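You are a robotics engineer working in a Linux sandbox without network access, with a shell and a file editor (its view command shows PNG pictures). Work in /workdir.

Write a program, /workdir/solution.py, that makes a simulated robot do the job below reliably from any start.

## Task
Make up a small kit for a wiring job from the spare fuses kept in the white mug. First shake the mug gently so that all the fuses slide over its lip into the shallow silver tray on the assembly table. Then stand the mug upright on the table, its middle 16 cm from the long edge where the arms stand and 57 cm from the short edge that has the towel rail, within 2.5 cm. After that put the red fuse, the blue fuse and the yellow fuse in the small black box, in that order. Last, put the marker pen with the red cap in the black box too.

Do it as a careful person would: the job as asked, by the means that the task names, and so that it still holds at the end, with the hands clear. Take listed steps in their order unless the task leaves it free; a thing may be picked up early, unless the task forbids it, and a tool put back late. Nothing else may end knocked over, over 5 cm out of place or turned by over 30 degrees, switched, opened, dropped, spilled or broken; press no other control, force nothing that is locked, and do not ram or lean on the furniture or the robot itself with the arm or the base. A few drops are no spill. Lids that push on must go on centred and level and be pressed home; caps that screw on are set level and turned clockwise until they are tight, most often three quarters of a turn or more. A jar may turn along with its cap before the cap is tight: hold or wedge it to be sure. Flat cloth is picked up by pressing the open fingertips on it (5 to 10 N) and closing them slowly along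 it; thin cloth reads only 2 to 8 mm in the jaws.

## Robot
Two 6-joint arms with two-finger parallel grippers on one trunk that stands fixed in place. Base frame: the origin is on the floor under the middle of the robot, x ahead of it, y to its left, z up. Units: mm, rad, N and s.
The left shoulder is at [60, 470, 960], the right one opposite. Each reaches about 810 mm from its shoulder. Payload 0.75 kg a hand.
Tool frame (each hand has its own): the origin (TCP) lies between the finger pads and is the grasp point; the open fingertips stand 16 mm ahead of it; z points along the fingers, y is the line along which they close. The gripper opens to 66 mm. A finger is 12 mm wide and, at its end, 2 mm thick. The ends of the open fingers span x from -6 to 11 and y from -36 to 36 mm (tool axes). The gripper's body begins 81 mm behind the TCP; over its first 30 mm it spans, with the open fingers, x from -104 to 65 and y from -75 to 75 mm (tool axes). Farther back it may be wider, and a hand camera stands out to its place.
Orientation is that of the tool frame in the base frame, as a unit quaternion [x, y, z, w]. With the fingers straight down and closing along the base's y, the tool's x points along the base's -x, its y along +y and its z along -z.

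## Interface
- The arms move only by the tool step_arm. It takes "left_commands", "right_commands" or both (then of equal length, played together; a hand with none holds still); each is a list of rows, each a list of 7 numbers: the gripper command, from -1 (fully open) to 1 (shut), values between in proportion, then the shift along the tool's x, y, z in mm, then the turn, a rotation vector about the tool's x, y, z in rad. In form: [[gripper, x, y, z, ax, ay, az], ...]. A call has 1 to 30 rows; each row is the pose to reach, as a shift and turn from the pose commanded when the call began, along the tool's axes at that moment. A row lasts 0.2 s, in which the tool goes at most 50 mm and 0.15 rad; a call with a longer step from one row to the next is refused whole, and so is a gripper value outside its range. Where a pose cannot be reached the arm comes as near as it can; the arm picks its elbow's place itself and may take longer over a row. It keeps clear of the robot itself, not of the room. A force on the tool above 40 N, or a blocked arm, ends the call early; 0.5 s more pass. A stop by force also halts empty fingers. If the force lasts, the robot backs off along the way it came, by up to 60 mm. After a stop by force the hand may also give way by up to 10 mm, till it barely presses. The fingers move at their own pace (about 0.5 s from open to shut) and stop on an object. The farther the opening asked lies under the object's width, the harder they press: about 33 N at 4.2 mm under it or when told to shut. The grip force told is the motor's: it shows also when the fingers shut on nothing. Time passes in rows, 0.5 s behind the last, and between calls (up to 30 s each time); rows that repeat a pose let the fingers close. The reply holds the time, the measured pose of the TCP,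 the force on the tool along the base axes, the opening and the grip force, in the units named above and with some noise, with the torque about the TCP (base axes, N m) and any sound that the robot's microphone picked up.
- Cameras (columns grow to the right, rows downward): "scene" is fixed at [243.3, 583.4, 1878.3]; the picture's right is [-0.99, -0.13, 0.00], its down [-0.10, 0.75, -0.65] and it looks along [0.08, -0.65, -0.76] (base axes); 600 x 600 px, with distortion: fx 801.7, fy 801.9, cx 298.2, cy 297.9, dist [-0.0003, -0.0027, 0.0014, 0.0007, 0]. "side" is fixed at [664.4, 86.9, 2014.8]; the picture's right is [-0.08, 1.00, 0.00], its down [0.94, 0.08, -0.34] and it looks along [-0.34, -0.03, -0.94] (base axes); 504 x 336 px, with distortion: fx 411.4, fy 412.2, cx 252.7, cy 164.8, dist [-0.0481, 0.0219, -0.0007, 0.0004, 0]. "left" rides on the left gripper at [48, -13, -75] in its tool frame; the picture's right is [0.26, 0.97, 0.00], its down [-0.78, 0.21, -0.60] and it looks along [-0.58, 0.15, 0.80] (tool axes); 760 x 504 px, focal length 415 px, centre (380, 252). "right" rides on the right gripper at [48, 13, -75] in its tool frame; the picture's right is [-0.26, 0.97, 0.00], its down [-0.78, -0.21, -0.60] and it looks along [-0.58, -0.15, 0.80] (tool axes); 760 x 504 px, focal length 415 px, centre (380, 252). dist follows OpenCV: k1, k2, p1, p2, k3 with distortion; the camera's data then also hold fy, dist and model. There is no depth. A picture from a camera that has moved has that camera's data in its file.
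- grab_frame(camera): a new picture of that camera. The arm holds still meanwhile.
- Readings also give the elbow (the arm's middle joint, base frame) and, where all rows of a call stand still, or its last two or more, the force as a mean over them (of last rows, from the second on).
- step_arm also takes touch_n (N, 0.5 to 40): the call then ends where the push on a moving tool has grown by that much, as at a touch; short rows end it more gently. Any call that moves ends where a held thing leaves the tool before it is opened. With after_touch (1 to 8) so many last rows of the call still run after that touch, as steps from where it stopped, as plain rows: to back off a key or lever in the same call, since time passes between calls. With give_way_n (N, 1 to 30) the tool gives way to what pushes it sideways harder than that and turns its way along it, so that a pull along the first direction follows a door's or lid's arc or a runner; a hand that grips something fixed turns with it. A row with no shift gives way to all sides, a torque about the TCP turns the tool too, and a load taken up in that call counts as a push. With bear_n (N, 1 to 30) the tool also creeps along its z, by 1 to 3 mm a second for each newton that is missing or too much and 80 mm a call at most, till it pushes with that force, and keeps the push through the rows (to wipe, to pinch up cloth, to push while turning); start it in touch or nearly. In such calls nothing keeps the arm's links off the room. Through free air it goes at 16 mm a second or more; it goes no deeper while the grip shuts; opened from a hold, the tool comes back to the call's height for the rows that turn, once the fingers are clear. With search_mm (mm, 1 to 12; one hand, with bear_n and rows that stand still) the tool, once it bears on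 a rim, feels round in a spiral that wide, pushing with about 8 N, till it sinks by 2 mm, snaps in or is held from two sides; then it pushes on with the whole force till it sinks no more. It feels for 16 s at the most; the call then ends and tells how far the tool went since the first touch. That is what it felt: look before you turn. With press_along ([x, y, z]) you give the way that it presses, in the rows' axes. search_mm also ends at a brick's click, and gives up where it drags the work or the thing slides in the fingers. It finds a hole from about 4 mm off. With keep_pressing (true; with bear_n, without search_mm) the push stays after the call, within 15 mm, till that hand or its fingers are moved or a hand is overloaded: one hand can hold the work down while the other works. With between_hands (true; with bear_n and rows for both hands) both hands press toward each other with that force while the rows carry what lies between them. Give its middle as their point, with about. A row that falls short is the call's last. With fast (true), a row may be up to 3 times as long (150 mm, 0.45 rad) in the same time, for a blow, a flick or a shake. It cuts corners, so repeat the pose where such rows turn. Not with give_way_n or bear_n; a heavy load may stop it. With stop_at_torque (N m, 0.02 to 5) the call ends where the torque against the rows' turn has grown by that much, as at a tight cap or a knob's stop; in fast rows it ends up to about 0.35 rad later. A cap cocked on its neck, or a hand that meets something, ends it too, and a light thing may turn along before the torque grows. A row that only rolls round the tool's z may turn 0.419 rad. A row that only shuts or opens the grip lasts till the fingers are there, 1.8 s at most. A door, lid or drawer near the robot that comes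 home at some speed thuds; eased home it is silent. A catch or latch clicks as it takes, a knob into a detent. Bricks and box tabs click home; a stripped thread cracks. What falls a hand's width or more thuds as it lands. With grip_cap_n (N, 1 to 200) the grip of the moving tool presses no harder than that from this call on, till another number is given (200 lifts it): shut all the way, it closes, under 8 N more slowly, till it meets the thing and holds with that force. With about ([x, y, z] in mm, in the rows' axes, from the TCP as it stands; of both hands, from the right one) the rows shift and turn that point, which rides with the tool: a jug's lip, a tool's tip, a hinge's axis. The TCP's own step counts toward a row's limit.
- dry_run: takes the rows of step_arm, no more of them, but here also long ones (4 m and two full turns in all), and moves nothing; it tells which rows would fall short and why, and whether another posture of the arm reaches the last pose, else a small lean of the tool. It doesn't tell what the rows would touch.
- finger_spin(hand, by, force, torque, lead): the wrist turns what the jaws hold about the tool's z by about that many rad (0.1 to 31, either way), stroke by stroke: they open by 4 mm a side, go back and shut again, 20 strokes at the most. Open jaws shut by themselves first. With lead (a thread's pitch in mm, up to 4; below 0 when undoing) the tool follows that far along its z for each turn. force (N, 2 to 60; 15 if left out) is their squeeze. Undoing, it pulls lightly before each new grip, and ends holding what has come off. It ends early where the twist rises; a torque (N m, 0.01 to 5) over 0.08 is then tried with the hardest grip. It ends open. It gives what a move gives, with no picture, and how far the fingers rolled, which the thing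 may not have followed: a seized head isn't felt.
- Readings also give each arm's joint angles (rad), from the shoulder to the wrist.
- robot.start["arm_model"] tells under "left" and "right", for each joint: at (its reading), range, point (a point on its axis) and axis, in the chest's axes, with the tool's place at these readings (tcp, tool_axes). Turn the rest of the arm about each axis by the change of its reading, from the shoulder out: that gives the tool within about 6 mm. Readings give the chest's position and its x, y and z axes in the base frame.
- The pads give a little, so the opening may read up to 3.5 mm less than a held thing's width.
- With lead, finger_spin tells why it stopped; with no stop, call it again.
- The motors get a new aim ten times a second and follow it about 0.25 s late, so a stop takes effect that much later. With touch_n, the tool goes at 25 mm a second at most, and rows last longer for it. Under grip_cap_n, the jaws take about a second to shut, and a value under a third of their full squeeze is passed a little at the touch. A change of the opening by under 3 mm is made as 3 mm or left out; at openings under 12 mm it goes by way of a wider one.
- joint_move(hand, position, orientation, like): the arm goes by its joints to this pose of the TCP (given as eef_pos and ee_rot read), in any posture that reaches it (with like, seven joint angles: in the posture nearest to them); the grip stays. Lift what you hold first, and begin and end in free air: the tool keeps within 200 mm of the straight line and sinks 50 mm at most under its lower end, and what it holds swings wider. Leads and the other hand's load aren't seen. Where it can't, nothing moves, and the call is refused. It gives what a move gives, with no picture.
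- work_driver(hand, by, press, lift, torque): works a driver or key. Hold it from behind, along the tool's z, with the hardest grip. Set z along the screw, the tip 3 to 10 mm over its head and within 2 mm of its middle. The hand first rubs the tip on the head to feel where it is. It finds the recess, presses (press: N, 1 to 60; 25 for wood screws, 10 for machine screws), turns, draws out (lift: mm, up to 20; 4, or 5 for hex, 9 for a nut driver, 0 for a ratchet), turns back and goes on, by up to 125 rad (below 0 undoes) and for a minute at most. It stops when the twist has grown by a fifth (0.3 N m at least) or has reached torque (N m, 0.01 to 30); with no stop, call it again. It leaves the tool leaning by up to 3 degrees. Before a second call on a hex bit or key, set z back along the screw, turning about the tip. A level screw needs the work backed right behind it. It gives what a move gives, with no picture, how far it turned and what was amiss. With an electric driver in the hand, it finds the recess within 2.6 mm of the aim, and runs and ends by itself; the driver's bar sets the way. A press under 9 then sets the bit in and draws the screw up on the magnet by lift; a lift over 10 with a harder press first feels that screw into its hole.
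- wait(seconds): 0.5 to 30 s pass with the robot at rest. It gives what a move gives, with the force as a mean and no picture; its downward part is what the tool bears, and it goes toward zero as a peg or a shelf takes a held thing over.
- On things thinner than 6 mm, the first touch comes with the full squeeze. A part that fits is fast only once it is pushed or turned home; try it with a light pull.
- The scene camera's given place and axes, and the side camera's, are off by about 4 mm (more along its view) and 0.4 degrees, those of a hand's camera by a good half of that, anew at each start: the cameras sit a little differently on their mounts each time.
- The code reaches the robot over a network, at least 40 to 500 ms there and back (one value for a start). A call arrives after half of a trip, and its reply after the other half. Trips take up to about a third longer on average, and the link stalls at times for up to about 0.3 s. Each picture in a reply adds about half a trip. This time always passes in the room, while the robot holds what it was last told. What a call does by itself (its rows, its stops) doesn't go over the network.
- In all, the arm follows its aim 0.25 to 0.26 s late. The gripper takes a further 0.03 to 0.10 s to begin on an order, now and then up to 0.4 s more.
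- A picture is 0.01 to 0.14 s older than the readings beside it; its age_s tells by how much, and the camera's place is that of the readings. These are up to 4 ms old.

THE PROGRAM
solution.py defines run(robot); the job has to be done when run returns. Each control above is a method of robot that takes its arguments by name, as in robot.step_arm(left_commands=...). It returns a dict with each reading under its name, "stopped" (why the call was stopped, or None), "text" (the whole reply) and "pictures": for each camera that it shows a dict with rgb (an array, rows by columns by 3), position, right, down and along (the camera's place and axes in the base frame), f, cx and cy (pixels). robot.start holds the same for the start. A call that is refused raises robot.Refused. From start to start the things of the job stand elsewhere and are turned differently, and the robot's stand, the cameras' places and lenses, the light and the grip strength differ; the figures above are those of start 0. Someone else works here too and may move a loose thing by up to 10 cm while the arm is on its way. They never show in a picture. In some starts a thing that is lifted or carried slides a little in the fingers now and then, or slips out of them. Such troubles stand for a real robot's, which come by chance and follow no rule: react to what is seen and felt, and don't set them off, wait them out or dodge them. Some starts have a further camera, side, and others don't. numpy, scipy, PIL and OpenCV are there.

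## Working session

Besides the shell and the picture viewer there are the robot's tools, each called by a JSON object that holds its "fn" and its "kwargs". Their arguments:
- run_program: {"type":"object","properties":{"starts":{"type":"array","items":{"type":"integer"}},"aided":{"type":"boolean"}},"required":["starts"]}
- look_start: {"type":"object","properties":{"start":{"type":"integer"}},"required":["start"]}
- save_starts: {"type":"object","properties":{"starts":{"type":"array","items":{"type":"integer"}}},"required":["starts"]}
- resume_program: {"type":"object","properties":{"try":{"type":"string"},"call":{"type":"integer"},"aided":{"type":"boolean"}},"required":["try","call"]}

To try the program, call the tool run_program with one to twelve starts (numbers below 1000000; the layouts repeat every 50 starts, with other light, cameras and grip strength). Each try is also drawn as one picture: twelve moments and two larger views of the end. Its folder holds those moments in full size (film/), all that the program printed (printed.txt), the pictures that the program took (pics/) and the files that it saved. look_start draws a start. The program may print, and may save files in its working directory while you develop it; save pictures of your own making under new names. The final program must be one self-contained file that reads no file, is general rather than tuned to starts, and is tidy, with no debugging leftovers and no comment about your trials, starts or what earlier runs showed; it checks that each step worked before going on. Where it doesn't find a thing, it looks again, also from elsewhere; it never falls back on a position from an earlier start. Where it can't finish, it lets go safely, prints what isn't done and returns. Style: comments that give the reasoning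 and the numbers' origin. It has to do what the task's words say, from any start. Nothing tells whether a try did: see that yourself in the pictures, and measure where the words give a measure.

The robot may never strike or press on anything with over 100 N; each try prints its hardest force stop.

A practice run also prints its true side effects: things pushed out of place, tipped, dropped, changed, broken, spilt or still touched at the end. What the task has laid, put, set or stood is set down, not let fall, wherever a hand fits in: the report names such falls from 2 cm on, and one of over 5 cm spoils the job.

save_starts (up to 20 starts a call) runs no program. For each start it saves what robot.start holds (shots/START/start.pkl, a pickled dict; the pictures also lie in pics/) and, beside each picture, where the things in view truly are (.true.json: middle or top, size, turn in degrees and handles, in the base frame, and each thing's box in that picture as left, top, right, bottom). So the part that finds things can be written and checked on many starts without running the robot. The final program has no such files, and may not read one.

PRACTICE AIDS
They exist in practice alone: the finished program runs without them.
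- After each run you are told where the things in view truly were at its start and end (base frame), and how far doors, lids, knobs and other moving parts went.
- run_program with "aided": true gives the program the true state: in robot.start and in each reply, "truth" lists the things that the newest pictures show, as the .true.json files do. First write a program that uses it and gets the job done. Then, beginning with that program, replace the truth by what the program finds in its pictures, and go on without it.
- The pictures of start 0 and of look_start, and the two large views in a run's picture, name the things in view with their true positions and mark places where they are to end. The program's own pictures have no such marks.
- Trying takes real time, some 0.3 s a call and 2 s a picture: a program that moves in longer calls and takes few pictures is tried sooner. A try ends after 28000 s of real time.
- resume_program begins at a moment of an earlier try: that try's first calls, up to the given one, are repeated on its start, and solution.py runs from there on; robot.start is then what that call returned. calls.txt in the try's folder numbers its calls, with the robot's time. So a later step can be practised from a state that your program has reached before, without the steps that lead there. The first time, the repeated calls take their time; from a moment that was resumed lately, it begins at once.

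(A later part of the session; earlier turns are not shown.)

```bash
cd /workdir && sed -n '/take_mug \[/,$p' runs/044_start1009/log.txt | grep -v "PIC" | cut -c1-175 | awk '$1<260' | head -170
```

```text
  15.2   take_mug [-0.3  0.3  0. ]
  15.2     handle = Plan(0.0 at [309.2 188.9 976. ] h -92 p 30 open 30) 
  15.2     pour = [] 5.1 
  15.2    mug_cost = 5.1 
  15.2     handle = Plan(0.4 at [309.  185.5 976. ] h 88 p 30 open 30) 
  15.2     pour = [] 24.7 
  15.2    mug_cost = 25.4 
  15.2    locate left mug
  15.2     viewpoint = Plan(0.0 at [ 291.7  243.8 1053.8] h -42 p 72 open 66) 
  20.9     .12 l 9 [ 287.7  241.1 1058.3] F [0. 0. 7.] w 65.9 0.0 J [-33 195 120]  
  20.9        #9 search mug [385.3 188.  917. ] h 185 tilt [-0.2 -0.6] q 0.78 seen 0.90 ERR [ 4.3  8.  -2.5] yaw 4.8 ttilt 0 0.9s
  20.9    handle = Plan(0.0 at [313.4 183.7 973. ] h -85 p 30 open 30) 
  20.9    steer left mug Plan(0.0 at [313.4 183.7 973. ] h -85 p 30 open 30) 80 40
  25.6     .14 l 12 [ 307.7  267.6 1020.3] F [ 1. -1.  7.] w 65.9 0.0 J [-29 237 115]  
  27.3     .15 l 4 [ 307.7  267.7 1020. ] F [-0. -0.  4.] w 30.0 0.0 J [-29 237 115]  
  28.7     .16 l 4 [ 306.6  251.6 1013. ] F [1. 3. 7.] w 30.0 0.1 J [-27 237 109]  
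  28.7        #10 refine mug [379.3 180.2 915. ] h 188 tilt [-1.2  3.3] q 0.84 seen 0.57 ERR [-1.7  0.2 -4.5] yaw 8.4 ttilt 0 0.7s
  32.1     .18 l 8 [302.1 204.5 990.7] F [3. 0. 5.] w 30.0 0.1 J [-22 241  85]  
  32.1        #11 refine mug [379.4 178.1 920.1] h 187 tilt [-1.5  3.5] q 0.79 seen 0.36 ERR [-1.6 -1.9  0.6] yaw 7.5 ttilt 0 0.7s
  32.1    steer = [307.8 170.5 976.1] [] 
  35.0     .20 l 5 [304.5 197.  992.8] F [-12.   5.   0.] w 30.0 0.1 J [-20 239  84]  
  36.2     .21 l 3 [304.7 191.5 988.5] F [-11.   7.   1.] w 30.0 0.0 J [-18 238  83]  
  37.5     .22 l 3 [305.4 186.7 984.9] F [-10.   7.   0.] w 30.0 0.1 J [-16 238  82]  
  38.7     .23 l 3 [305.9 181.7 981. ] F [-10.   9.   1.] w 30.0 0.0 J [-14 238  80]  
  39.9     .24 l 3 [307.2 175.9 979.5] F [-10.   9.   1.] w 30.0 0.0 J [-13 237  78]  
  41.2     .25 l 3 [308.9 170.2 976.9] F [-11.   9.  -0.] w 30.0 0.1 J [-11 236  76]  
  41.2    press = 0.1 | off [ 1.1 -0.3  0.8]
  42.8    .26 l 4 [309.4 168.6 978.2] F [-3.  5.  2.] w 11.1 32.9 J [-11 235  76]  
  46.0    .27 l 13 [ 309.8  170.7 1026.3] F [  1.  -3. -13.] w 10.3 32.7 J [-21 225  82]  
  46.0    check_grip left _
  46.0        #12 refine mug [378.2 181.3 968.2] h -171 tilt [-4.9  7. ] q 0.75 seen 0.22 ERR [-3.5  4.   5.7] yaw -1.0 ttilt 8 0.7s
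  46.0       LOAD mug [ 357.8  177.2 1009.1] tilt 8.5 true(last pic) {'centre': [363.0, 174.0, 1010.0], 'tilt': 8, 'yaw': -170.0}
  46.0    swing_mug left [419.4 190.1   0.1   0.    0. ] 12
  48.7     .29 l 4 [ 310.3  171.3 1037.3] F [  3.   0. -13.] w 10.3 32.8 J [-25 222  76]  
  48.7       LOAD mug [ 360.   177.9 1026.3] tilt 0.6 true(last pic) {'centre': [363.0, 174.0, 1010.0], 'tilt': 8, 'yaw': -170.0}
  48.7   take_mug = left 
  48.7      LOAD mug [ 360.   177.9 1026.3] tilt 0.6 true(last pic) {'centre': [363.0, 174.0, 1010.0], 'tilt': 8, 'yaw': -170.0}
  48.7   pour = [] 6.0 
  48.7   swing_mug left [377.9 -45.5   0.8   0.2   1.5] 12
  54.9    .30 l 26 [ 349.   -96.1 1089.3] F [-8. 16. -2.] w 8.9 33.1 J [ 36 150  35]  
  54.9      LOAD mug [ 340.3  -94.5 1038.7] tilt 83.3 true(last pic) {'centre': [363.0, 174.0, 1010.0], 'tilt': 8, 'yaw': -170.0}
  54.9      #13 tray_stays True seen 0.41 drop -0.02 true mug [347.0, -109.0, 1037.0] 99 read [ 340.3  -94.5 1038.7] fuses [[322.0, -117.0, 1010.0]]
  54.9   swing_mug left [382.8 -73.1   0.8   0.2   1.7] 4
  58.1    .32 l 11 [ 375.1 -104.7 1075.8] F [-10.  11.  -1.] w 8.9 32.7 J [ 47 146  50]  
  58.1      LOAD mug [ 357.3 -111.7 1028.1] tilt 97.7 true(last pic) {'centre': [347.0, -109.0, 1037.0], 'tilt': 99, 'yaw': 3.0}
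  58.1      #14 tray_stays True seen 0.35 drop -0.01 true mug [365.0, -125.0, 1029.0] 114 read [ 357.3 -111.7 1028.1] fuses [[406.0, -48.0, 942.0], [437.0, -72.0, 928.0], [409
  58.1   swing_mug left [377.9 -45.5   0.8   0.2   1.9] 4
  62.4    .34 l 16 [ 384.4  -63.4 1068.7] F [ 14. -16.  -7.] w 8.9 32.8 J [ 42 162  68]  
  62.4      LOAD mug [ 361.6  -74.8 1024.1] tilt 105.9 true(last pic) {'centre': [365.0, -125.0, 1029.0], 'tilt': 114, 'yaw': 24.0}
  62.4      #15 tray_stays True seen 0.25 drop 0.11 true mug [369.0, -88.0, 1026.0] 121 read [ 361.6  -74.8 1024.1] fuses [[406.0, -48.0, 938.0], [437.0, -72.0, 928.0], [409.0
  62.4   swing_mug left [382.8 -73.1   0.8   0.2   2. ] 4
  65.8    .36 l 12 [ 395.7  -81.2 1081.5] F [-11.  13.  -1.] w 8.9 32.4 J [ 49 152  73]  
  65.8      LOAD mug [ 369.3  -97.7 1040.6] tilt 114.2 true(last pic) {'centre': [369.0, -88.0, 1026.0], 'tilt': 121, 'yaw': 28.0}
  65.8      #16 tray_stays True seen 0.19 drop 0.02 true mug [378.0, -110.0, 1045.0] 129 read [ 369.3  -97.7 1040.6] fuses [[406.0, -48.0, 938.0], [437.0, -72.0, 928.0], [409.
  65.8   swing_mug left [377.9 -45.5   0.8   0.2   2.1] 4
  70.8    .38 l 20 [ 403.7  -39.4 1069. ] F [ 13. -12. -10.] w 7.8 33.0 J [ 46 168  90]  
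  70.8      LOAD mug [ 373.2  -59.6 1032.9] tilt 122.3 true(last pic) {'centre': [378.0, -110.0, 1045.0], 'tilt': 129, 'yaw': 32.0}
  70.8      #17 tray_stays True seen 0.26 drop 0.10 true mug [395.0, -71.0, 1029.0] 121 read [ 373.2  -59.6 1032.9] fuses [[406.0, -48.0, 938.0], [437.0, -72.0, 928.0], [409.0
  70.8   swing_mug left [382.8 -73.1   0.8   0.2   2.3] 4
  74.5    .40 l 13 [ 414.6  -60.5 1075.2] F [-12.  11.   1.] w 7.8 32.6 J [ 55 157  94]  
  74.5      LOAD mug [ 381.6  -84.3 1043.9] tilt 129.8 true(last pic) {'centre': [395.0, -71.0, 1029.0], 'tilt': 121, 'yaw': 43.0}
  74.5  pour = False 
  74.5  pour 
  74.5   set_mug_down left
  74.5    swing_mug left [377.9 -45.5   0.8   0.2   1.5] 12
  77.4     .41 l 11 [ 354.   -94.9 1071.6] F [  3.  -1. -11.] w 7.8 33.2 J [ 39 150  36]  
  77.4       LOAD mug [ 343.3  -92.6 1021.4] tilt 84.2 true(last pic) {'centre': [395.0, -71.0, 1029.0], 'tilt': 121, 'yaw': 43.0}
  77.4    swing_mug left [419.4 190.1   0.1   0.    0. ] 12
  83.6     .42 l 26 [ 309.7  168.8 1041.2] F [ 0. -2.  2.] w 0.0 26.3 J [-26 221  75] stopped in row 26 (left hand): the held thing left the tool; 
  83.6  PRINT Setback: the left arm was stopped: stopped in row 26 (left hand): the held thing left the tool; the commanded pose is now the measured one
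  83.6  recover 
  85.0   .43 l 4 [ 309.7  168.8 1041.1] F [-1. -0.  1.] w 0.0 25.3 J [-26 221  75]  
  86.5   .44 r 4 [ 299.9 -470.1 1158. ] F [0. 0. 1.] w 65.9 0.0 J [-34 159 190]  
  86.5  pour 
  90.3   .45 l 16 [ 298.9  470.6 1160.6] F [ -9.  -1. -12.] w 0.0 25.7 J [-34 158 191]  
  90.3   fuses_in tray
  90.3    locate right tray
  90.3     viewpoint = Plan(2.6 at [ 369.8 -103.4 1073.1] h 82 p 84 open 66) 
  93.8     .46 r 14 [ 367.7 -104.7 1071.8] F [-13. -16.  -9.] w 65.9 0.2 J [ 36 104 164]  
  93.8     MOVED tray [404.0, -40.0, 935.0] -80.0 -> [406.0, -44.0, 935.0] -79.0 0
  93.8        #18 search tray [409.  -48.8 919.9] h 100 tilt [-0.8  1.5] q 0.93 seen 0.71 ERR [ 3.  -4.8 -0.1] yaw -0.8 ttilt 0 0.3s
  93.8       #19 find_fuse red fuse [411.9 -48.6 948.8] h 200 tilt [22.6 73.1] q 0.93 seen 0.69 ERR [ 4.3 -1.4  7.2] yaw 43.0 ttilt 90 1.4s
  93.8       #20 find_fuse blue fuse [447.4 -78.6 929.2] h 77 tilt [2.6 1.3] q 0.96 seen 0.84 ERR [ 3.5 -3.2  1.3] yaw -0.2 ttilt 0 1.4s
  93.8       #21 find_fuse yellow fuse [ 420.8 -103.4  928. ] h 88 tilt [-0.3  1.4] q 0.95 seen 0.84 ERR [ 3.8 -2.2  0.2] yaw 0.1 ttilt 0 1.5s
  93.8   fuses_in = red fuse blue fuse yellow fuse 
  93.8      TRUE fuses [([407.0, -52.0, 938.0], 157.0, 90), ([438.0, -74.0, 928.0], -103.0, 0), ([411.0, -101.0, 928.0], -92.0, 0)]
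  93.8  pour = True 
  93.8  stand_mug 14
  93.8   mug_shift 
  93.8    survey mug tray
 102.5     .48 r 14 [ 302.6 -469.5 1160.6] F [13.  1.  8.] w 65.9 0.0 J [-33 157 191]  
 102.5        #22 search mug [529.4 141.6 920. ] h 270 tilt [0. 0.] q 0.52 seen 0.63 ERR [187.5  69.7   8.5] yaw 84.3 ttilt 67 1.1s
 102.5        #23 search tray [405.4 -38.1 920. ] h 101 tilt [0. 0.] q 0.85 seen 0.75 ERR [-0.6  5.9  0. ] yaw -0.2 ttilt 0 0.6s
 102.5        #24 search mug [551.   11.7 920. ] h 115 tilt [0. 0.] q 0.57 seen 0.84 ERR [209.1 -60.2   8.5] yaw -70.5 ttilt 67 1.1s
 102.5     viewpoint = Plan(0.0 at [ 240.  -365.2 1188.7] h 22 p 90 open 66) 
 107.8     .51 r 5 [ 241.1 -365.5 1187. ] F [ 4. -1. -6.] w 65.9 0.0 J [-40 153 202]  
 107.8        #25 search mug [ 250.9 -203.4  920.2] h 239 tilt [ 0.4 -0.4] q 0.53 seen 0.67 ERR [ -90.9 -275.3    8.7] yaw 52.8 ttilt 67 1.6s
 107.8     viewpoint = Plan(0.0 at [ 257.2 -211.5 1188.7] h 48 p 90 open 66) 
 112.2     .53 r 6 [ 257.  -210.6 1191.5] F [ -9. -11. -15.] w 65.9 0.1 J [ -2 114 201]  
 112.2        #26 search mug [585.3  -6.5 921.8] h 35 tilt [-0.6 -1.7] q 0.56 seen 0.91 ERR [243.4 -78.5  10.3] yaw -151.5 ttilt 67 1.3s
 112.2     viewpoint = Plan(0.9 at [ 247.4  -78.  1160.1] h 61 p 78 open 66) 
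 115.9     .55 r 5 [ 247.4  -82.5 1160.5] F [ -8. -16. -12.] w 65.9 0.0 J [ 18 101 175]  
 115.9        #27 search mug [306.7  12.6 918.4] h 95 tilt [ 0.6 -1.2] q 0.55 seen 0.89 ERR [-35.2 -59.4   6.9] yaw -91.5 ttilt 67 1.6s
 121.7     .57 r 14 [ 303.5 -467.9 1159.9] F [13.  1.  9.] w 65.9 0.1 J [-33 157 190]  
 121.7     viewpoint = Plan(0.0 at [ 247.9  292.9 1188.6] h -37 p 90 open 66) 
 123.8     .58 l 7 [ 245.3  293.  1188.4] F [ -6.   8. -14.] w 0.0 25.9 J [-26 140 199]  
 125.6     .59 l 4 [ 245.4  292.8 1188.7] F [-6.  5. -9.] w 65.9 0.1 J [-26 140 199]  
 125.6        #28 search mug [575.7  32.6 921.9] h 328 tilt [-0.7 -2.5] q 0.56 seen 0.91 ERR [233.8 -39.4  10.4] yaw 141.8 ttilt 67 1.6s
 125.6  PRINT Setback: can't find the mug
 125.6  recover 
 129.4   .61 l 4 [ 245.5  292.8 1189. ] F [-5.  4. -7.] w 65.9 0.1 J [-26 140 199]  
 130.8   .62 r 4 [ 302.1 -468.6 1159.1] F [8. 1. 4.] w 65.9 0.1 J [-33 158 190]  
 130.8  stand_mug 14
 130.8   mug_shift 
 130.8    survey mug tray
 132.9     .63 l 7 [ 303.2  469.4 1156.6] F [12. -1. 11.] w 65.9 0.1 J [-33 158 190]  
 132.9        #29 search mug [ 413.9 -271.7  920. ] h 95 tilt [0. 0.] q 0.43 seen 0.90 ERR [  72.  -343.7    8.5] yaw -90.7 ttilt 67 1.1s
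 132.9        #30 search tray [405.4 -38.2 920. ] h 101 tilt [0. 0.] q 0.83 seen 0.75 ERR [-0.6  5.8  0. ] yaw -0.2 ttilt 0 0.7s
 132.9        #31 search mug [494.9  15.2 920. ] h 61 tilt [0. 0.] q 0.56 seen 0.84 ERR [153.  -56.7   8.5] yaw -125.0 ttilt 67 1.4s
 132.9     viewpoint = Plan(0.4 at [ 247.4 -307.2 1188.7] h -8 p 90 open 66) 
 139.1     .66 r 7 [ 247.5 -308.1 1191. ] F [ -7.  -7. -13.] w 65.9 0.1 J [-28 142 200]  
 139.1        #32 search mug [ 566.3 -248.   918.7] h 207 tilt [-0.5 -0.7] q 0.43 seen 0.78 ERR [ 224.4 -320.     7.2] yaw 21.4 ttilt 67 0.9s
 139.1     viewpoint = Plan(0.3 at [ 244.5 -184.9 1188.7] h 33 p 90 open 66) 
 142.5     .68 r 7 [ 244.7 -184.9 1188.3] F [ -8. -13. -16.] w 65.9 0.1 J [  3 109 201]  
 142.5        #33 search mug [594.1 -11.4 919.8] h 25 tilt [3.6 0.4] q 0.56 seen 0.91 ERR [252.3 -83.4   8.3] yaw -160.6 ttilt 67 1.3s
 142.5     viewpoint = Plan(1.2 at [ 284.1 -100.7 1160.1] h 76 p 78 open 66) 
 146.3     .70 r 7 [ 285.3 -102.8 1160.3] F [-10. -15. -13.] w 65.9 0.0 J [ 19 100 176]  
 146.3        #34 search mug [313.4   8.9 921.1] h 40 tilt [-0.  -1.3] q 0.56 seen 0.90 ERR [-28.5 -63.1   9.6] yaw -146.3 ttilt 67 1.1s
 151.3     .72 r 13 [ 301.7 -469.4 1157. ] F [13.  1.  8.] w 65.9 0.0 J [-33 159 190]  
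 151.3     viewpoint = Plan(0.2 at [ 240.4  264.5 1188.6] h -22 p 90 open 66) 
 153.6     .73 l 8 [ 238.7  266.2 1192.5] F [ -5.   9. -12.] w 65.9 0.1 J [-21 134 200]  
 153.6        #35 search mug [586.4  13.6 921.9] h 324 tilt [-0.1 -1.9] q 0.57 seen 0.91 ERR [244.5 -58.4  10.4] yaw 138.2 ttilt 67 1.1s
 153.6  PRINT Setback: can't find the mug
 153.6  recover 
 156.5   .75 l 4 [ 238.7  265.9 1192.8] F [-4.  7. -9.] w 65.9 0.1 J [-20 134 200]  
 158.0   .76 r 4 [ 300.1 -469.4 1156.8] F [9. 1. 4.] w 65.9 0.0 J [-34 159 190]  
 158.0  stand_mug 14
 158.0   mug_shift 
 158.0    survey mug tray
 160.3     .77 l 8 [ 300.6  472.7 1156.5] F [12. -1. 12.] w 65.9 0.0 J [-33 158 190]  
 160.3        #36 search mug [518.2 141.4 920. ] h 279 tilt [0. 0.] q 0.51 seen 0.65 ERR [176.3  69.4   8.5] yaw 93.1 ttilt 67 1.1s
 160.3        #37 search tray [405.5 -38.2 920. ] h 101 tilt [0. 0.] q 0.83 seen 0.75 ERR [-0.5  5.8  0. ] yaw -0.0 ttilt 0 0.5s
 160.3        #38 search mug [484.4  29.  920. ] h 333 tilt [0. 0.] q 0.56 seen 0.84 ERR [142.5 -43.    8.5] yaw 146.9 ttilt 67 0.9s
 160.3     viewpoint = Plan(0.2 at [ 247.8 -393.6 1188.7] h 37 p 90 open 66) 
 165.7     .80 r 7 [ 249.8 -393.2 1189.8] F [ 3.  0. -5.] w 65.9 0.0 J [-42 153 202]  
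 165.7        #39 search mug [616.2 -11.6 918.1] h 86 tilt [1.3 1.4] q 0.54 seen 0.91 ERR [274.3 -83.6   6.6] yaw -99.7 ttilt 67 1.6s
 165.7     viewpoint = Plan(0.3 at [ 257.2 -211.5 1188.7] h 48 p 90 open 66) 
 169.9     .82 r 7 [ 255.8 -214.8 1189.1] F [ -8. -12. -12.] w 65.9 0.0 J [ -3 116 201]  
 169.9        #40 search mug [577.4  13.3 922. ] h 39 tilt [-6.3 -5.5] q 0.57 seen 0.91 ERR [235.6 -58.7  10.5] yaw -146.9 ttilt 67 1.1s
 169.9     viewpoint = Plan(1.4 at [ 235.7  -84.9 1150.7] h 47 p 72 open 66) 
 173.3     .84 r 6 [ 237.   -85.8 1150.9] F [2. 0. 8.] w 65.9 0.0 J [  5 124 155]  
 173.3        #41 search mug [290.7   3.  915.8] h 95 tilt [ 3.2 -5.4] q 0.53 seen 0.89 ERR [-51.2 -68.9   4.3] yaw -91.0 ttilt 67 1.1s
 178.3     .86 r 14 [ 303.1 -471.4 1158.9] F [12.  1. 10.] w 65.9 0.0 J [-33 158 190]  
 178.3     viewpoint = Plan(0.2 at [ 247.9  292.9 1188.6] h -37 p 90 open 66) 
 180.4     .87 l 7 [ 244.2  290.3 1191.9] F [ -7.   8. -14.] w 65.9 0.1 J [-26 139 199]  
 180.4        #42 search mug [606.4  19.7 920.6] h 298 tilt [-0.9  0.4] q 0.52 seen 0.91 ERR [264.5 -52.2   9.1] yaw 111.7 ttilt 67 1.7s
 180.4  PRINT Setback: can't find the mug
 180.4  recover 
 183.9   .89 l 4 [ 244.2  290.2 1192.7] F [-4.  7. -9.] w 65.9 0.1 J [-26 139 199]  
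 185.4   .90 r 4 [ 302.1 -471.6 1158.4] F [7. 1. 4.] w 65.9 0.0 J [-33 158 190]  
 185.4  stand_mug 14
 185.4   mug_shift 
 185.4    survey mug tray
 187.4     .91 l 7 [ 300.5  472.  1156.5] F [12. -1. 11.] w 65.9 0.1 J [-33 159 190]  
 187.4        #43 search mug [ 414.4 -273.9  920. ] h 277 tilt [0. 0.] q 0.44 seen 0.90 ERR [  72.5 -345.8    8.5] yaw 91.3 ttilt 67 1.0s
 187.4        #44 search tray [405.3 -38.  920. ] h 101 tilt [0. 0.] q 0.83 seen 0.75 ERR [-0.7  6.   0. ] yaw -0.2 ttilt 0 0.6s
 187.4        #45 search mug [494.7  15.3 920. ] h 61 tilt [0. 0.] q 0.57 seen 0.84 ERR [152.8 -56.6   8.5] yaw -125.1 ttilt 67 1.2s
 187.4     viewpoint = Plan(0.1 at [ 239.9 -335.7 1188.7] h 7 p 90 open 66) 
 192.9     .94 r 6 [ 239.3 -332.9 1187.6] F [ 3. -0. -9.] w 65.9 0.0 J [-35 149 200]  
 192.9        #46 search mug [ 509.8 -182.3  923.7] h 13 tilt [0.9 0.7] q 0.54 seen 0.64 ERR [ 167.9 -254.3   12.2] yaw -173.4 ttilt 67 1.2s
```

View /workdir/runs/044_start1009/film.png

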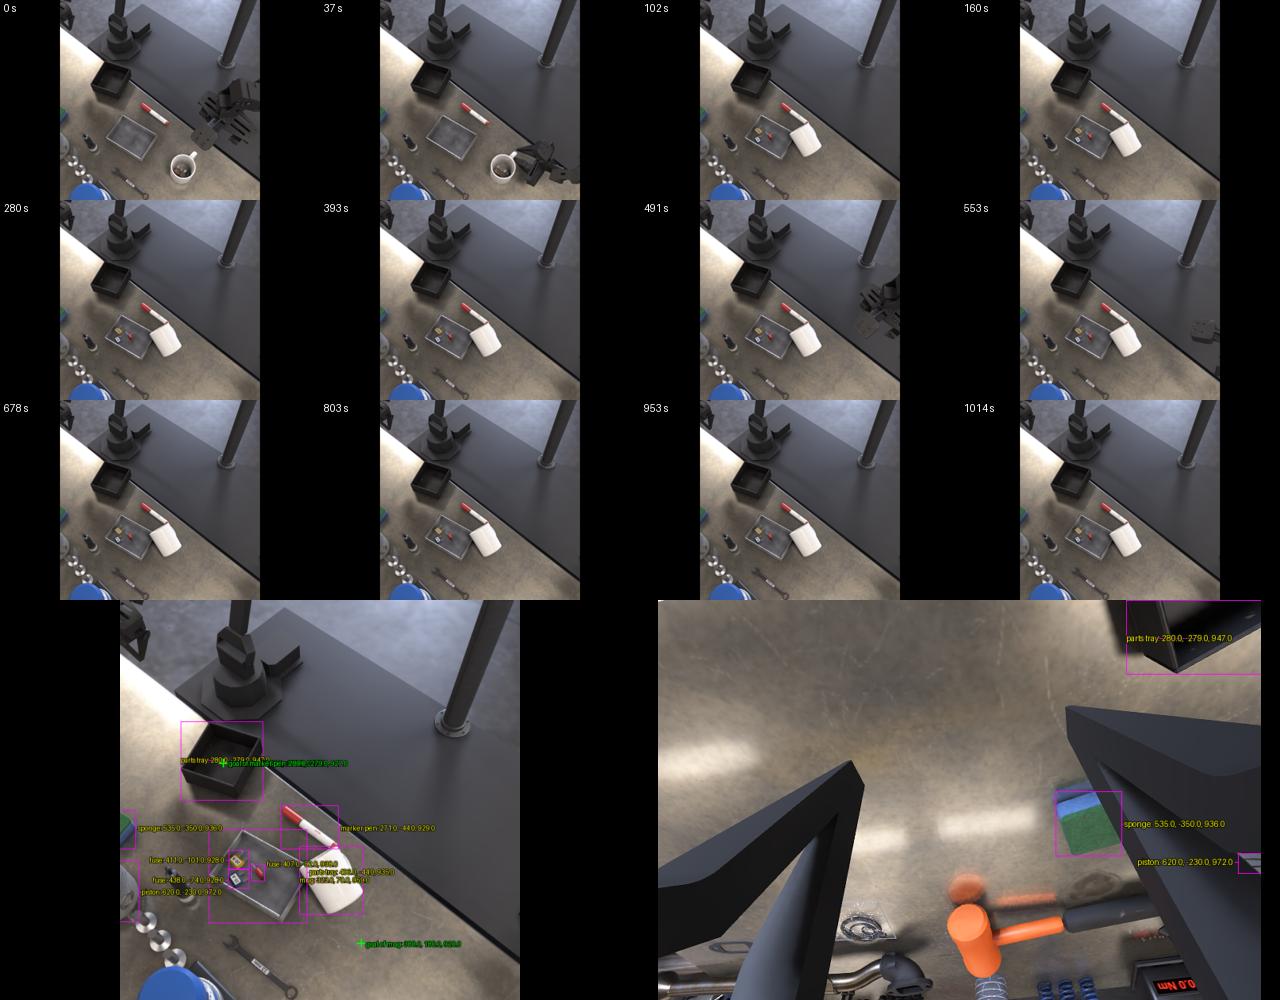

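```bash
cd /workdir && wc -l src/*.py && grep -n "def " src/60_job.py && sed -n 1,330p src/60_job.py
```

```text
   19 src/00_head.py
  103 src/10_geometry.py
  339 src/20_vision.py
   87 src/30_model.py
  212 src/40_arm.py
  184 src/50_plans.py
  606 src/60_job.py
 1550 total
23:    def __init__(self, robot):
35:    def persist(self, step, goes=30):
49:    def recover(self):
66:    def planner(self, arm, without=()):
74:    def grasp(self, arm, name, without=()):
77:    def travel(self, arm, place, axes):
81:    def park(self, *arms):
86:    def steer(self, arm, name, plan, stations):
119:    def room_at(self, place):
126:    def masked(self, view, name, tilt):
140:    def view_from(self, arm, target, distance, slant):
147:    def fixed_view(self, camera):
150:    def fixed_views(self):
154:    def sweep(self):
160:    def pick_out(self, view, name, around, spans, tilt=0 * UP):
175:    def survey(self, *names):
184:    def locate(self, arm, name):
197:    def fuses_in(self, container):
209:    def topmost(self, lying):
214:    def check_grip(self, arm, view):
224:    def get_bearings(self):
250:    def mug_shift(self):
262:    def mug_cost(self, arm, shift, to_pour):
275:    def take_mug(self, shift, to_pour=False):
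299:    def swing_mug(self, arm, stance, pace, **options):
306:    def set_mug_down(self, arm):
325:    def tray_stays(self, arm, first):
334:    def pour(self):
363:    def stand_mug(self, within):
381:    def take(self, arm, name, plan):
396:    def put(self, arm, container):
417:    def inward(self, name):
421:    def draw_out(self, arm, name, plan):
439:    def slide_tray(self, plan, shift):
458:    def pull_tray(self, wanted):
476:    def put_tray_back(self):
488:    def fetch_fuse(self, name, seen_in_box=False):
506:    def get_at(self, name, lying):
531:        def price(way):
542:    def find_lost(self, name):
556:    def box_up(self, name):
579:    def clear_away(self):
594:def run(robot):


# ----------------------------------------------------------------------------------- the job

FROM_LONG_EDGE, FROM_SHORT_EDGE = 160.0, 570.0
# True fits have a quality of about 0.8 and chance ones of 0.5. Less will do where a thing is expected.
SURE, FOUND, FAINT = 0.76, 0.64, 0.57
RISKY = 15.0    # the cost of a plan that all but touches something
# How far a hand's camera stands from a thing to find it, and how slanted it looks. The mug shows its
# handle best from aside; into the tray and the box one looks as steeply as the arm can.
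SIGHTS = {"mug": (260, 43 * DEGREE), "tray": (260, 10 * DEGREE), "box": (260, 0), "pen": (250, 20 * DEGREE)}
# Something that a hand can do to a fuse, and the cost of getting at the wanted one that way.
Way = namedtuple("Way", "cost action arm name plan")


class Job:
    """The right hand fills the box; the mug goes to the hand that can pour it more easily.

    Each step is written as one go that starts from whatever state it finds and returns True once it
    has seen its result; `persist` repeats it after a setback.
    """

    def __init__(self, robot):
        self.robot = robot
        self.left, self.right = self.arms = Arm(robot, "left"), Arm(robot, "right")
        self.things = {}           # the latest fit of everything that has been seen
        self.setbacks = 0          # within the present step
        self.tried = []            # what that step has tried so far
        self.mug_spot = None       # where the mug belongs, as the fixed camera sees it
        self.mug_goal = None       # the pose to set it down in, as the hand that holds it sees it
        self.drift = 0 * UP        # how far that hand's readings are off the fixed camera's
        self.stances = []          # those that the mug has gone through, to go back the same way
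        self.slid = 0 * UP         # how far a hand has slid the tray from its place

    def persist(self, step, goes=30):
        self.setbacks, self.tried, troubled = 0, [], False
        for _ in range(goes):
            try:
                if troubled:
                    self.recover()
                troubled = False
                if step():
                    return True
            except (Setback, self.robot.Refused) as trouble:
                print("Setback:", trouble)
                self.setbacks, troubled = self.setbacks + 1, True
        return False

    def recover(self):
        """Takes stock of what each hand still holds, and gets it out from among things."""
        for arm in self.arms:
            arm.set_opening(arm.opening, arm.force)
            if arm.held and arm.width < 3:
                place, axes = arm.load_pose()
                self.things[arm.held] = Fit(np.r_[place[:2], self.things[arm.held].place[2]], heading_of(axes[:, 0]))
                arm.held = None
            if not arm.held and arm.opening == 0 and arm.width > 2:
                arm.set_opening(arm.width + 10)
            stopped, arm.stopped = arm.stopped, False
            if stopped and arm.at[2] < 0.8:
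                arm.fold()
            arm.withdraw()

    # Moving about

    def planner(self, arm, without=()):
        other = self.left if arm is self.right else self.right
        solids = hand_solids(other.place, other.axes)
        for name, fit in self.things.items():
            if name in PARTS and name not in (*without, arm.held, other.held):
                solids += solids_of(name, *pose_of(name, fit))
        return Planner(arm, solids, min(self.setbacks, 4))

    def grasp(self, arm, name, without=()):
        return self.planner(arm, [name, *without]).grasp(name, self.things[name])

    def travel(self, arm, place, axes):
        if length(place - arm.place) > 15 or length(rotvec(arm.axes.T @ axes)) > 0.1:
            arm.follow(self.planner(arm).route(place, axes), 20 if arm.held else 35)

    def park(self, *arms):
        """In front of its shoulder and well over the table, a hand hides nothing from the fixed cameras."""
        for arm in arms:
            self.travel(arm, np.r_[300, arm.shoulder[1], TABLE + 240], tool_axes(0, np.pi / 2))

    def steer(self, arm, name, plan, stations):
        """Closes in on a planned pose at a thing, and returns that pose as corrected at each station."""
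        place, axes = plan.place, rot(arm.tilt) @ plan.axes if name in LOOSE else plan.axes
        self.travel(arm, place + way_back(axes, plan.rise, stations[0] + 15), axes)
        if not arm.held:
            arm.set_opening(plan.opening)
        for station, doubt in zip(stations, (1, 0.4)):
            arm.way_out = place + way_back(axes, plan.rise, stations[0]), axes, plan.rise
            arm.line(place + way_back(axes, plan.rise, station), axes, 8)
            view, last = arm.look(), self.things[name]
            if arm.held == "pen":
                load = place + axes @ arm.grip[0], axes @ arm.grip[1]
                self.check_grip(arm, view)
                place, axes = arm.holding_at(*load)
            # The hand's error changes with its posture, and most where it turns sideways for the mug.
            shift, lift = (15, 15) if name == "mug" and doubt == 1 else (9 * doubt, 1 + 4 * doubt)
            fit = refine(self.masked(view, name, arm.tilt), name, last, shift, 6 * DEGREE * doubt, lift,
                         tilt=(5 if name in FUSES else 2.5) * DEGREE * doubt)
            if name in FUSES and doubt == 1 and fit.quality < 0.85:    # from so near, the true pose fits to 0.9
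                fit = max(fit, find_fuse(view, name, self.room_at(last.place)) or fit, key=lambda fit: fit.score)
            moved = length((fit.place - last.place)[:2]) > 5 + 30 * doubt
            if fit.seen < 0.2 and doubt < 1 and not moved:    # the fingers hide it by now
                break
            if moved or fit.quality < FAINT:
                raise Setback(f"the {name} isn't where it was")
            self.things[name], turn = fit, rotvec(pose_of(name, fit)[1] @ pose_of(name, last)[1].T)
            if name in LOOSE and length(turn) > 18 * DEGREE:
                raise Surprise(f"the {name} lies otherwise than it seemed")
            place, axes = fit.place + rot(turn * UP) @ (place - last.place), rot(turn * UP) @ axes
        return place, axes

    # Finding things

    def room_at(self, place):
        """The space that a fuse here lies in: the tray, the box or the table's near strip."""
        edge = self.things["edge"]
        rooms = [room_in(name, self.things[name]) for name in SIZES]
        strip = Solid(edge.place + 130 * flat(edge.heading) + 50 * UP, (130, 1000, 50), axes=edge.axes)
        return next((room for room in rooms if gap(room, place) < 3), strip)

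    def masked(self, view, name, tilt):
        """The view with all that may hide this thing covered. What is loose doesn't show the camera's
        tilt error, so the known `tilt` is taken out for it."""
        for arm in self.arms:
            if arm.held:
                view.cover(arm.place + arm.load_points() @ arm.axes.T)
        if name in LOOSE:
            view.level(tilt)
            for container in SIZES:
                hide_walls(view, container, self.things[container])
        if name in FUSES:
            view.paint_over(FUSES[name], self.things[name].place)
        return view

    def view_from(self, arm, target, distance, slant):
        plan = self.planner(arm).viewpoint(target, distance, slant)
        self.travel(arm, plan.place, plan.axes)
        if not arm.held and arm.opening < OPEN:
            arm.set_opening(OPEN)
        return arm.look()

    def fixed_view(self, camera):
        return View(self.robot.grab_frame(camera=camera)["pictures"][camera])

    def fixed_views(self):
        self.park(*self.arms)
        return (self.fixed_view(camera) for camera in ("scene", "side") if camera in self.robot.start["pictures"])

    def sweep(self):
        """Views of the table's near strip from the hands, one after the other."""
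        for arm, y in ((self.right, -350), (self.right, -150), (self.right, 50), (self.left, 250)):
            self.park(*(other for other in self.arms if other is not arm))
            yield self.view_from(arm, np.array([self.things["edge"].place[0] + 130, y, TABLE]), 380, 25 * DEGREE)

    def pick_out(self, view, name, around, spans, tilt=0 * UP):
        """Notes where a thing is within these spans in x and y, and tells whether it was there at all."""
        headings = np.arange(0, 180 if name in SIZES else 360, 20 if name == "mug" else 10) * DEGREE
        height = TABLE + PEN_SIZE[2] / 2 if name == "pen" else TABLE
        tries = grid(*(np.arange(*span, 8) for span in spans), [height], headings) + [*around[:2], 0, 0]
        pixels = self.masked(view, name, tilt).pixels(tries[:, :3])
        tries = tries[((pixels > 0) & (pixels < view.open.shape[::-1])).all(axis=1)]
        if len(tries):
            fit = search(view, name, tries[:, :3], tries[:, 3])
            expected = name in self.things and length(fit.place - self.things[name].place) < 25
            if fit.quality > (FAINT if expected else FOUND) and fit.seen > 0.3:
                self.things[name] = fit
                return True
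        return False

    def survey(self, *names):
        """Finds things anywhere on the near half of the table."""
        spans = (0, 400), (-640, 500)    # from the long edge in front of the robot, as far as a hand reaches
        for view in chain(self.fixed_views(), self.sweep()):
            names = [name for name in names if not self.pick_out(view, name, self.things["edge"].place, spans)]
            if not names:
                return
        raise Setback(f"can't find the {names[0]}")

    def locate(self, arm, name):
        """Finds a thing with a hand's camera, and returns a view that has it in the middle. Someone may
        have moved it by 10 cm since it was last seen."""
        for _ in range(3):
            last = self.things[name]
            view = self.view_from(arm, last.place, *SIGHTS[name])
            if not self.pick_out(view, name, last.place, [(-128, 129)] * 2, arm.tilt):
                self.survey(name)
            elif length(self.things[name].place - last.place) < 40:
                arm.tilt = arm.tilt if name in LOOSE else self.things[name].tilt
                return view
        raise Setback(f"can't get a good look at the {name}")

    def fuses_in(self, container):
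        """The names of the fuses that show in the tray or the box; their fits are noted."""
        view, names = self.locate(self.right, container), []
        view.level(self.right.tilt)
        hide_walls(view, container, self.things[container])
        for name in FUSES:
            fuse = find_fuse(view, name, room_in(container, self.things[container]))
            if fuse and fuse.quality > FOUND:
                self.things[name] = fuse
                names.append(name)
        return names

    def topmost(self, lying):
        """Which of these fuses in the tray lies so high that it may hide another, if any."""
        heights = {name: self.things[name].place[2] - self.things["tray"].place[2] - FLOOR for name in lying}
        return max((name for name in lying if heights[name] > FUSE_BODY[2]), key=heights.get, default=None)

    def check_grip(self, arm, view):
        """Measures how the mug or the pen sits in the fingers: it droops, and it may slide."""
        name, (place, axes) = arm.held, arm.load_pose()
        guess = fit_of(place, axes)
        if name == "mug":
            guess = guess._replace(place=arm.place + rot(-guess.tilt) @ (place - arm.place))
        fit = refine(view, name, guess, 5, 4 * DEGREE, 4, 12 * DEGREE)
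        if fit.quality > 0.5 and (name == "mug" or length(np.cross(fit.place - place, axes[:, 0])) < 10):
            arm.take_on(name, *(pose_of(name, fit) if name == "pen" else apparent_pose(arm.place, fit)))

    def get_bearings(self):
        """Finds the table's two edges and the things on it."""
        self.things["edge"] = edge = max(map(find_long_edge, self.fixed_views()), key=lambda fit: fit.quality)
        self.survey("mug", "tray", "box", "pen")
        # No fixed camera shows the corner with the towel rail well; it lies somewhat left of the left
        # shoulder. It is found from above, and measured from so near that the hand's errors hardly count.
        place = edge.place + self.left.shoulder[1] * flat(edge.heading + np.pi / 2)
        self.travel(self.left, place + (-25, (90, 190, 10)[self.setbacks % 3], 240), tool_axes(5 * DEGREE, np.pi / 2))
        tries = grid(range(-40, 41, 5), range(-20, 441, 5), [0], np.arange(-6, 7, 2) * DEGREE) + [*place, edge.heading]
        far = search(self.left.look(), "corner", tries[:, :3], tries[:, 3], tilt=1.5 * DEGREE)
        guess = Fit(np.r_[far.place[:2], TABLE], edge.heading)
        if far.quality < FOUND or abs((far.place - edge.place) @ flat(edge.heading)) > 30:    # as the rail's corner is
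            raise Setback("can't find the table's corner")
        self.travel(self.left, guess.place + (0, -30, 70), tool_axes(45 * DEGREE, np.pi / 2))
        corner, mug = refine(self.left.look(), "corner", guess, 15, 3 * DEGREE), self.things["mug"]
        if corner.quality < FOUND:
            raise Setback("the table's corner doesn't show from near")
        out, along = flat(edge.heading), flat(edge.heading + np.pi / 2)
        off = ((FROM_LONG_EDGE - (mug.place - edge.place) @ out) * out
               + ((corner.place - mug.place) @ along - FROM_SHORT_EDGE) * along)
        # The two cameras' errors alone come to as much as 24 mm, so less is no sign of the mug being off.
        self.mug_spot = mug.place + off * ramp(length(off), 24, 34)
        return True

    # The mug

    def mug_shift(self):
        """How far the mug has to move. Its handle doesn't show from afar when it is in front of the
        mug, so the heading that was last known stands."""
        heading = self.things["mug"].heading
        self.survey("mug", "tray")
        mug = self.things["mug"] = self.things["mug"]._replace(heading=heading)
        # Part of the 25 mm allowed may be spent on keeping clear of the tray.
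        offsets = grid(range(-12, 13, 3), range(-12, 13, 3), [0])
        tray = solids_of("tray", *pose_of("tray", self.things["tray"]))
        cost = crowding(tray, outline("mug"), self.mug_spot + offsets, np.eye(3), room=12) + (length(offsets) / 8) ** 2
        return self.mug_spot + offsets[cost.argmin()] - mug.place

    def mug_cost(self, arm, shift, to_pour):
        """How hard it would be for this arm to take the mug, to pour if asked, and to set it down."""
        mug, twin = self.things["mug"], copy(arm)
        planner = self.planner(arm, ["mug"])
        planner.arm = twin
        plan = planner.handle(mug)
        twin.place, twin.axes, twin.width = plan.place, plan.axes, 10
        twin.take_on("mug", *pose_of("mug", mug))
        cost = plan.cost + planner.path_cost(twin.joints(plan.place + shift, plan.axes)[None, None], 0)[0] / 4
        if to_pour:
            cost += planner.pour(upright_stance(mug.place + shift, mug.heading), self.things["tray"])[1]
        return cost

    def take_mug(self, shift, to_pour=False):
        """Lifts the mug by its handle and holds it over its place, `shift` away. Returns the arm."""
        arm, stood = min(self.arms, key=lambda arm: self.mug_cost(arm, shift, to_pour)), self.things["mug"].place
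        self.locate(arm, "mug")
        if length((self.things["mug"].place - stood)[:2]) > 28:
            raise Setback("the mug has been moved")
        plan = self.planner(arm, ["mug"]).handle(self.things["mug"])
        place, axes = self.steer(arm, "mug", plan, (80, 40))
        mug = self.things["mug"]
        if arm.press(place, axes, -axes[:, 2]) > 10:
            raise Setback("a finger didn't get through the handle")
        arm.set_opening(0)
        if not 5 < arm.width < 18:    # the handle is 9 to 12 mm thick
            raise Setback("the fingers missed the handle")
        seen, leaning = apparent_pose(arm.place, mug)
        arm.take_on("mug", seen, leaning)
        self.mug_goal, self.drift = (seen + shift, leaning), np.clip(mug.place - stood, -20, 20)
        self.stances, arm.way_out = [upright_stance(mug.place - self.drift, mug.heading)], None
        arm.line(arm.place + 60 * UP, axes, 6)
        self.check_grip(arm, arm.look())
        self.swing_mug(arm, upright_stance(mug.place - self.drift + shift, mug.heading), 12)
        del self.stances[0]
        return arm

    def swing_mug(self, arm, stance, pace, **options):
        """Goes from the last stance to this one, or joins that way bit by bit if the arm was stopped off it."""
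        places, axes = mug_poses(np.linspace(self.stances[-1], stance, 25))
        path = arm.joints(*arm.holding_at(places + self.drift, axes))
        arm.follow((path + np.linspace(arm.at - path[0], 0, 25))[1:], pace, **options)
        self.stances.append(stance)

    def set_mug_down(self, arm):
        """Swings the mug back by way of the stance that the shaking began from, and stands it up."""
        while len(self.stances) > 1:
            earlier = self.stances[:-1][:2]
            self.swing_mug(arm, earlier[-1], 12)
            self.stances = earlier
        self.check_grip(arm, arm.look())
        place, axes = arm.holding_at(*self.mug_goal)
        arm.line(place + 30 * UP, axes, 8)
        arm.way_out = place + 50 * UP, axes, 0
        if arm.press(place - 8 * UP, axes) > 27:
            self.mug_goal = self.mug_goal[0] + 8 * flat(heading_of(place - self.things["tray"].place)), self.mug_goal[1]
            raise Setback("something is in the mug's way")
        arm.set_opening(0, force=4, rows=6)    # a slack grip lets it settle on its foot
        self.things["mug"] = Fit(np.r_[arm.load_pose()[0][:2], TABLE], heading_of(self.mug_goal[1][:, 0]))
        arm.held, arm.way_out = None, (arm.place - 80 * axes[:, 2], axes, 0)
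        arm.set_opening(34)    # the inner finger is then halfway between the handle and the wall
        arm.withdraw()

    def tray_stays(self, arm, first):
        """Whether the tray's edges still show as in the first view, where the arm doesn't hide them."""
        view, first = self.fixed_view("scene"), copy(first)
        arm.hide_in(view)
        first.open = view.open
        pose = pose_of("tray", self.things["tray"])
```

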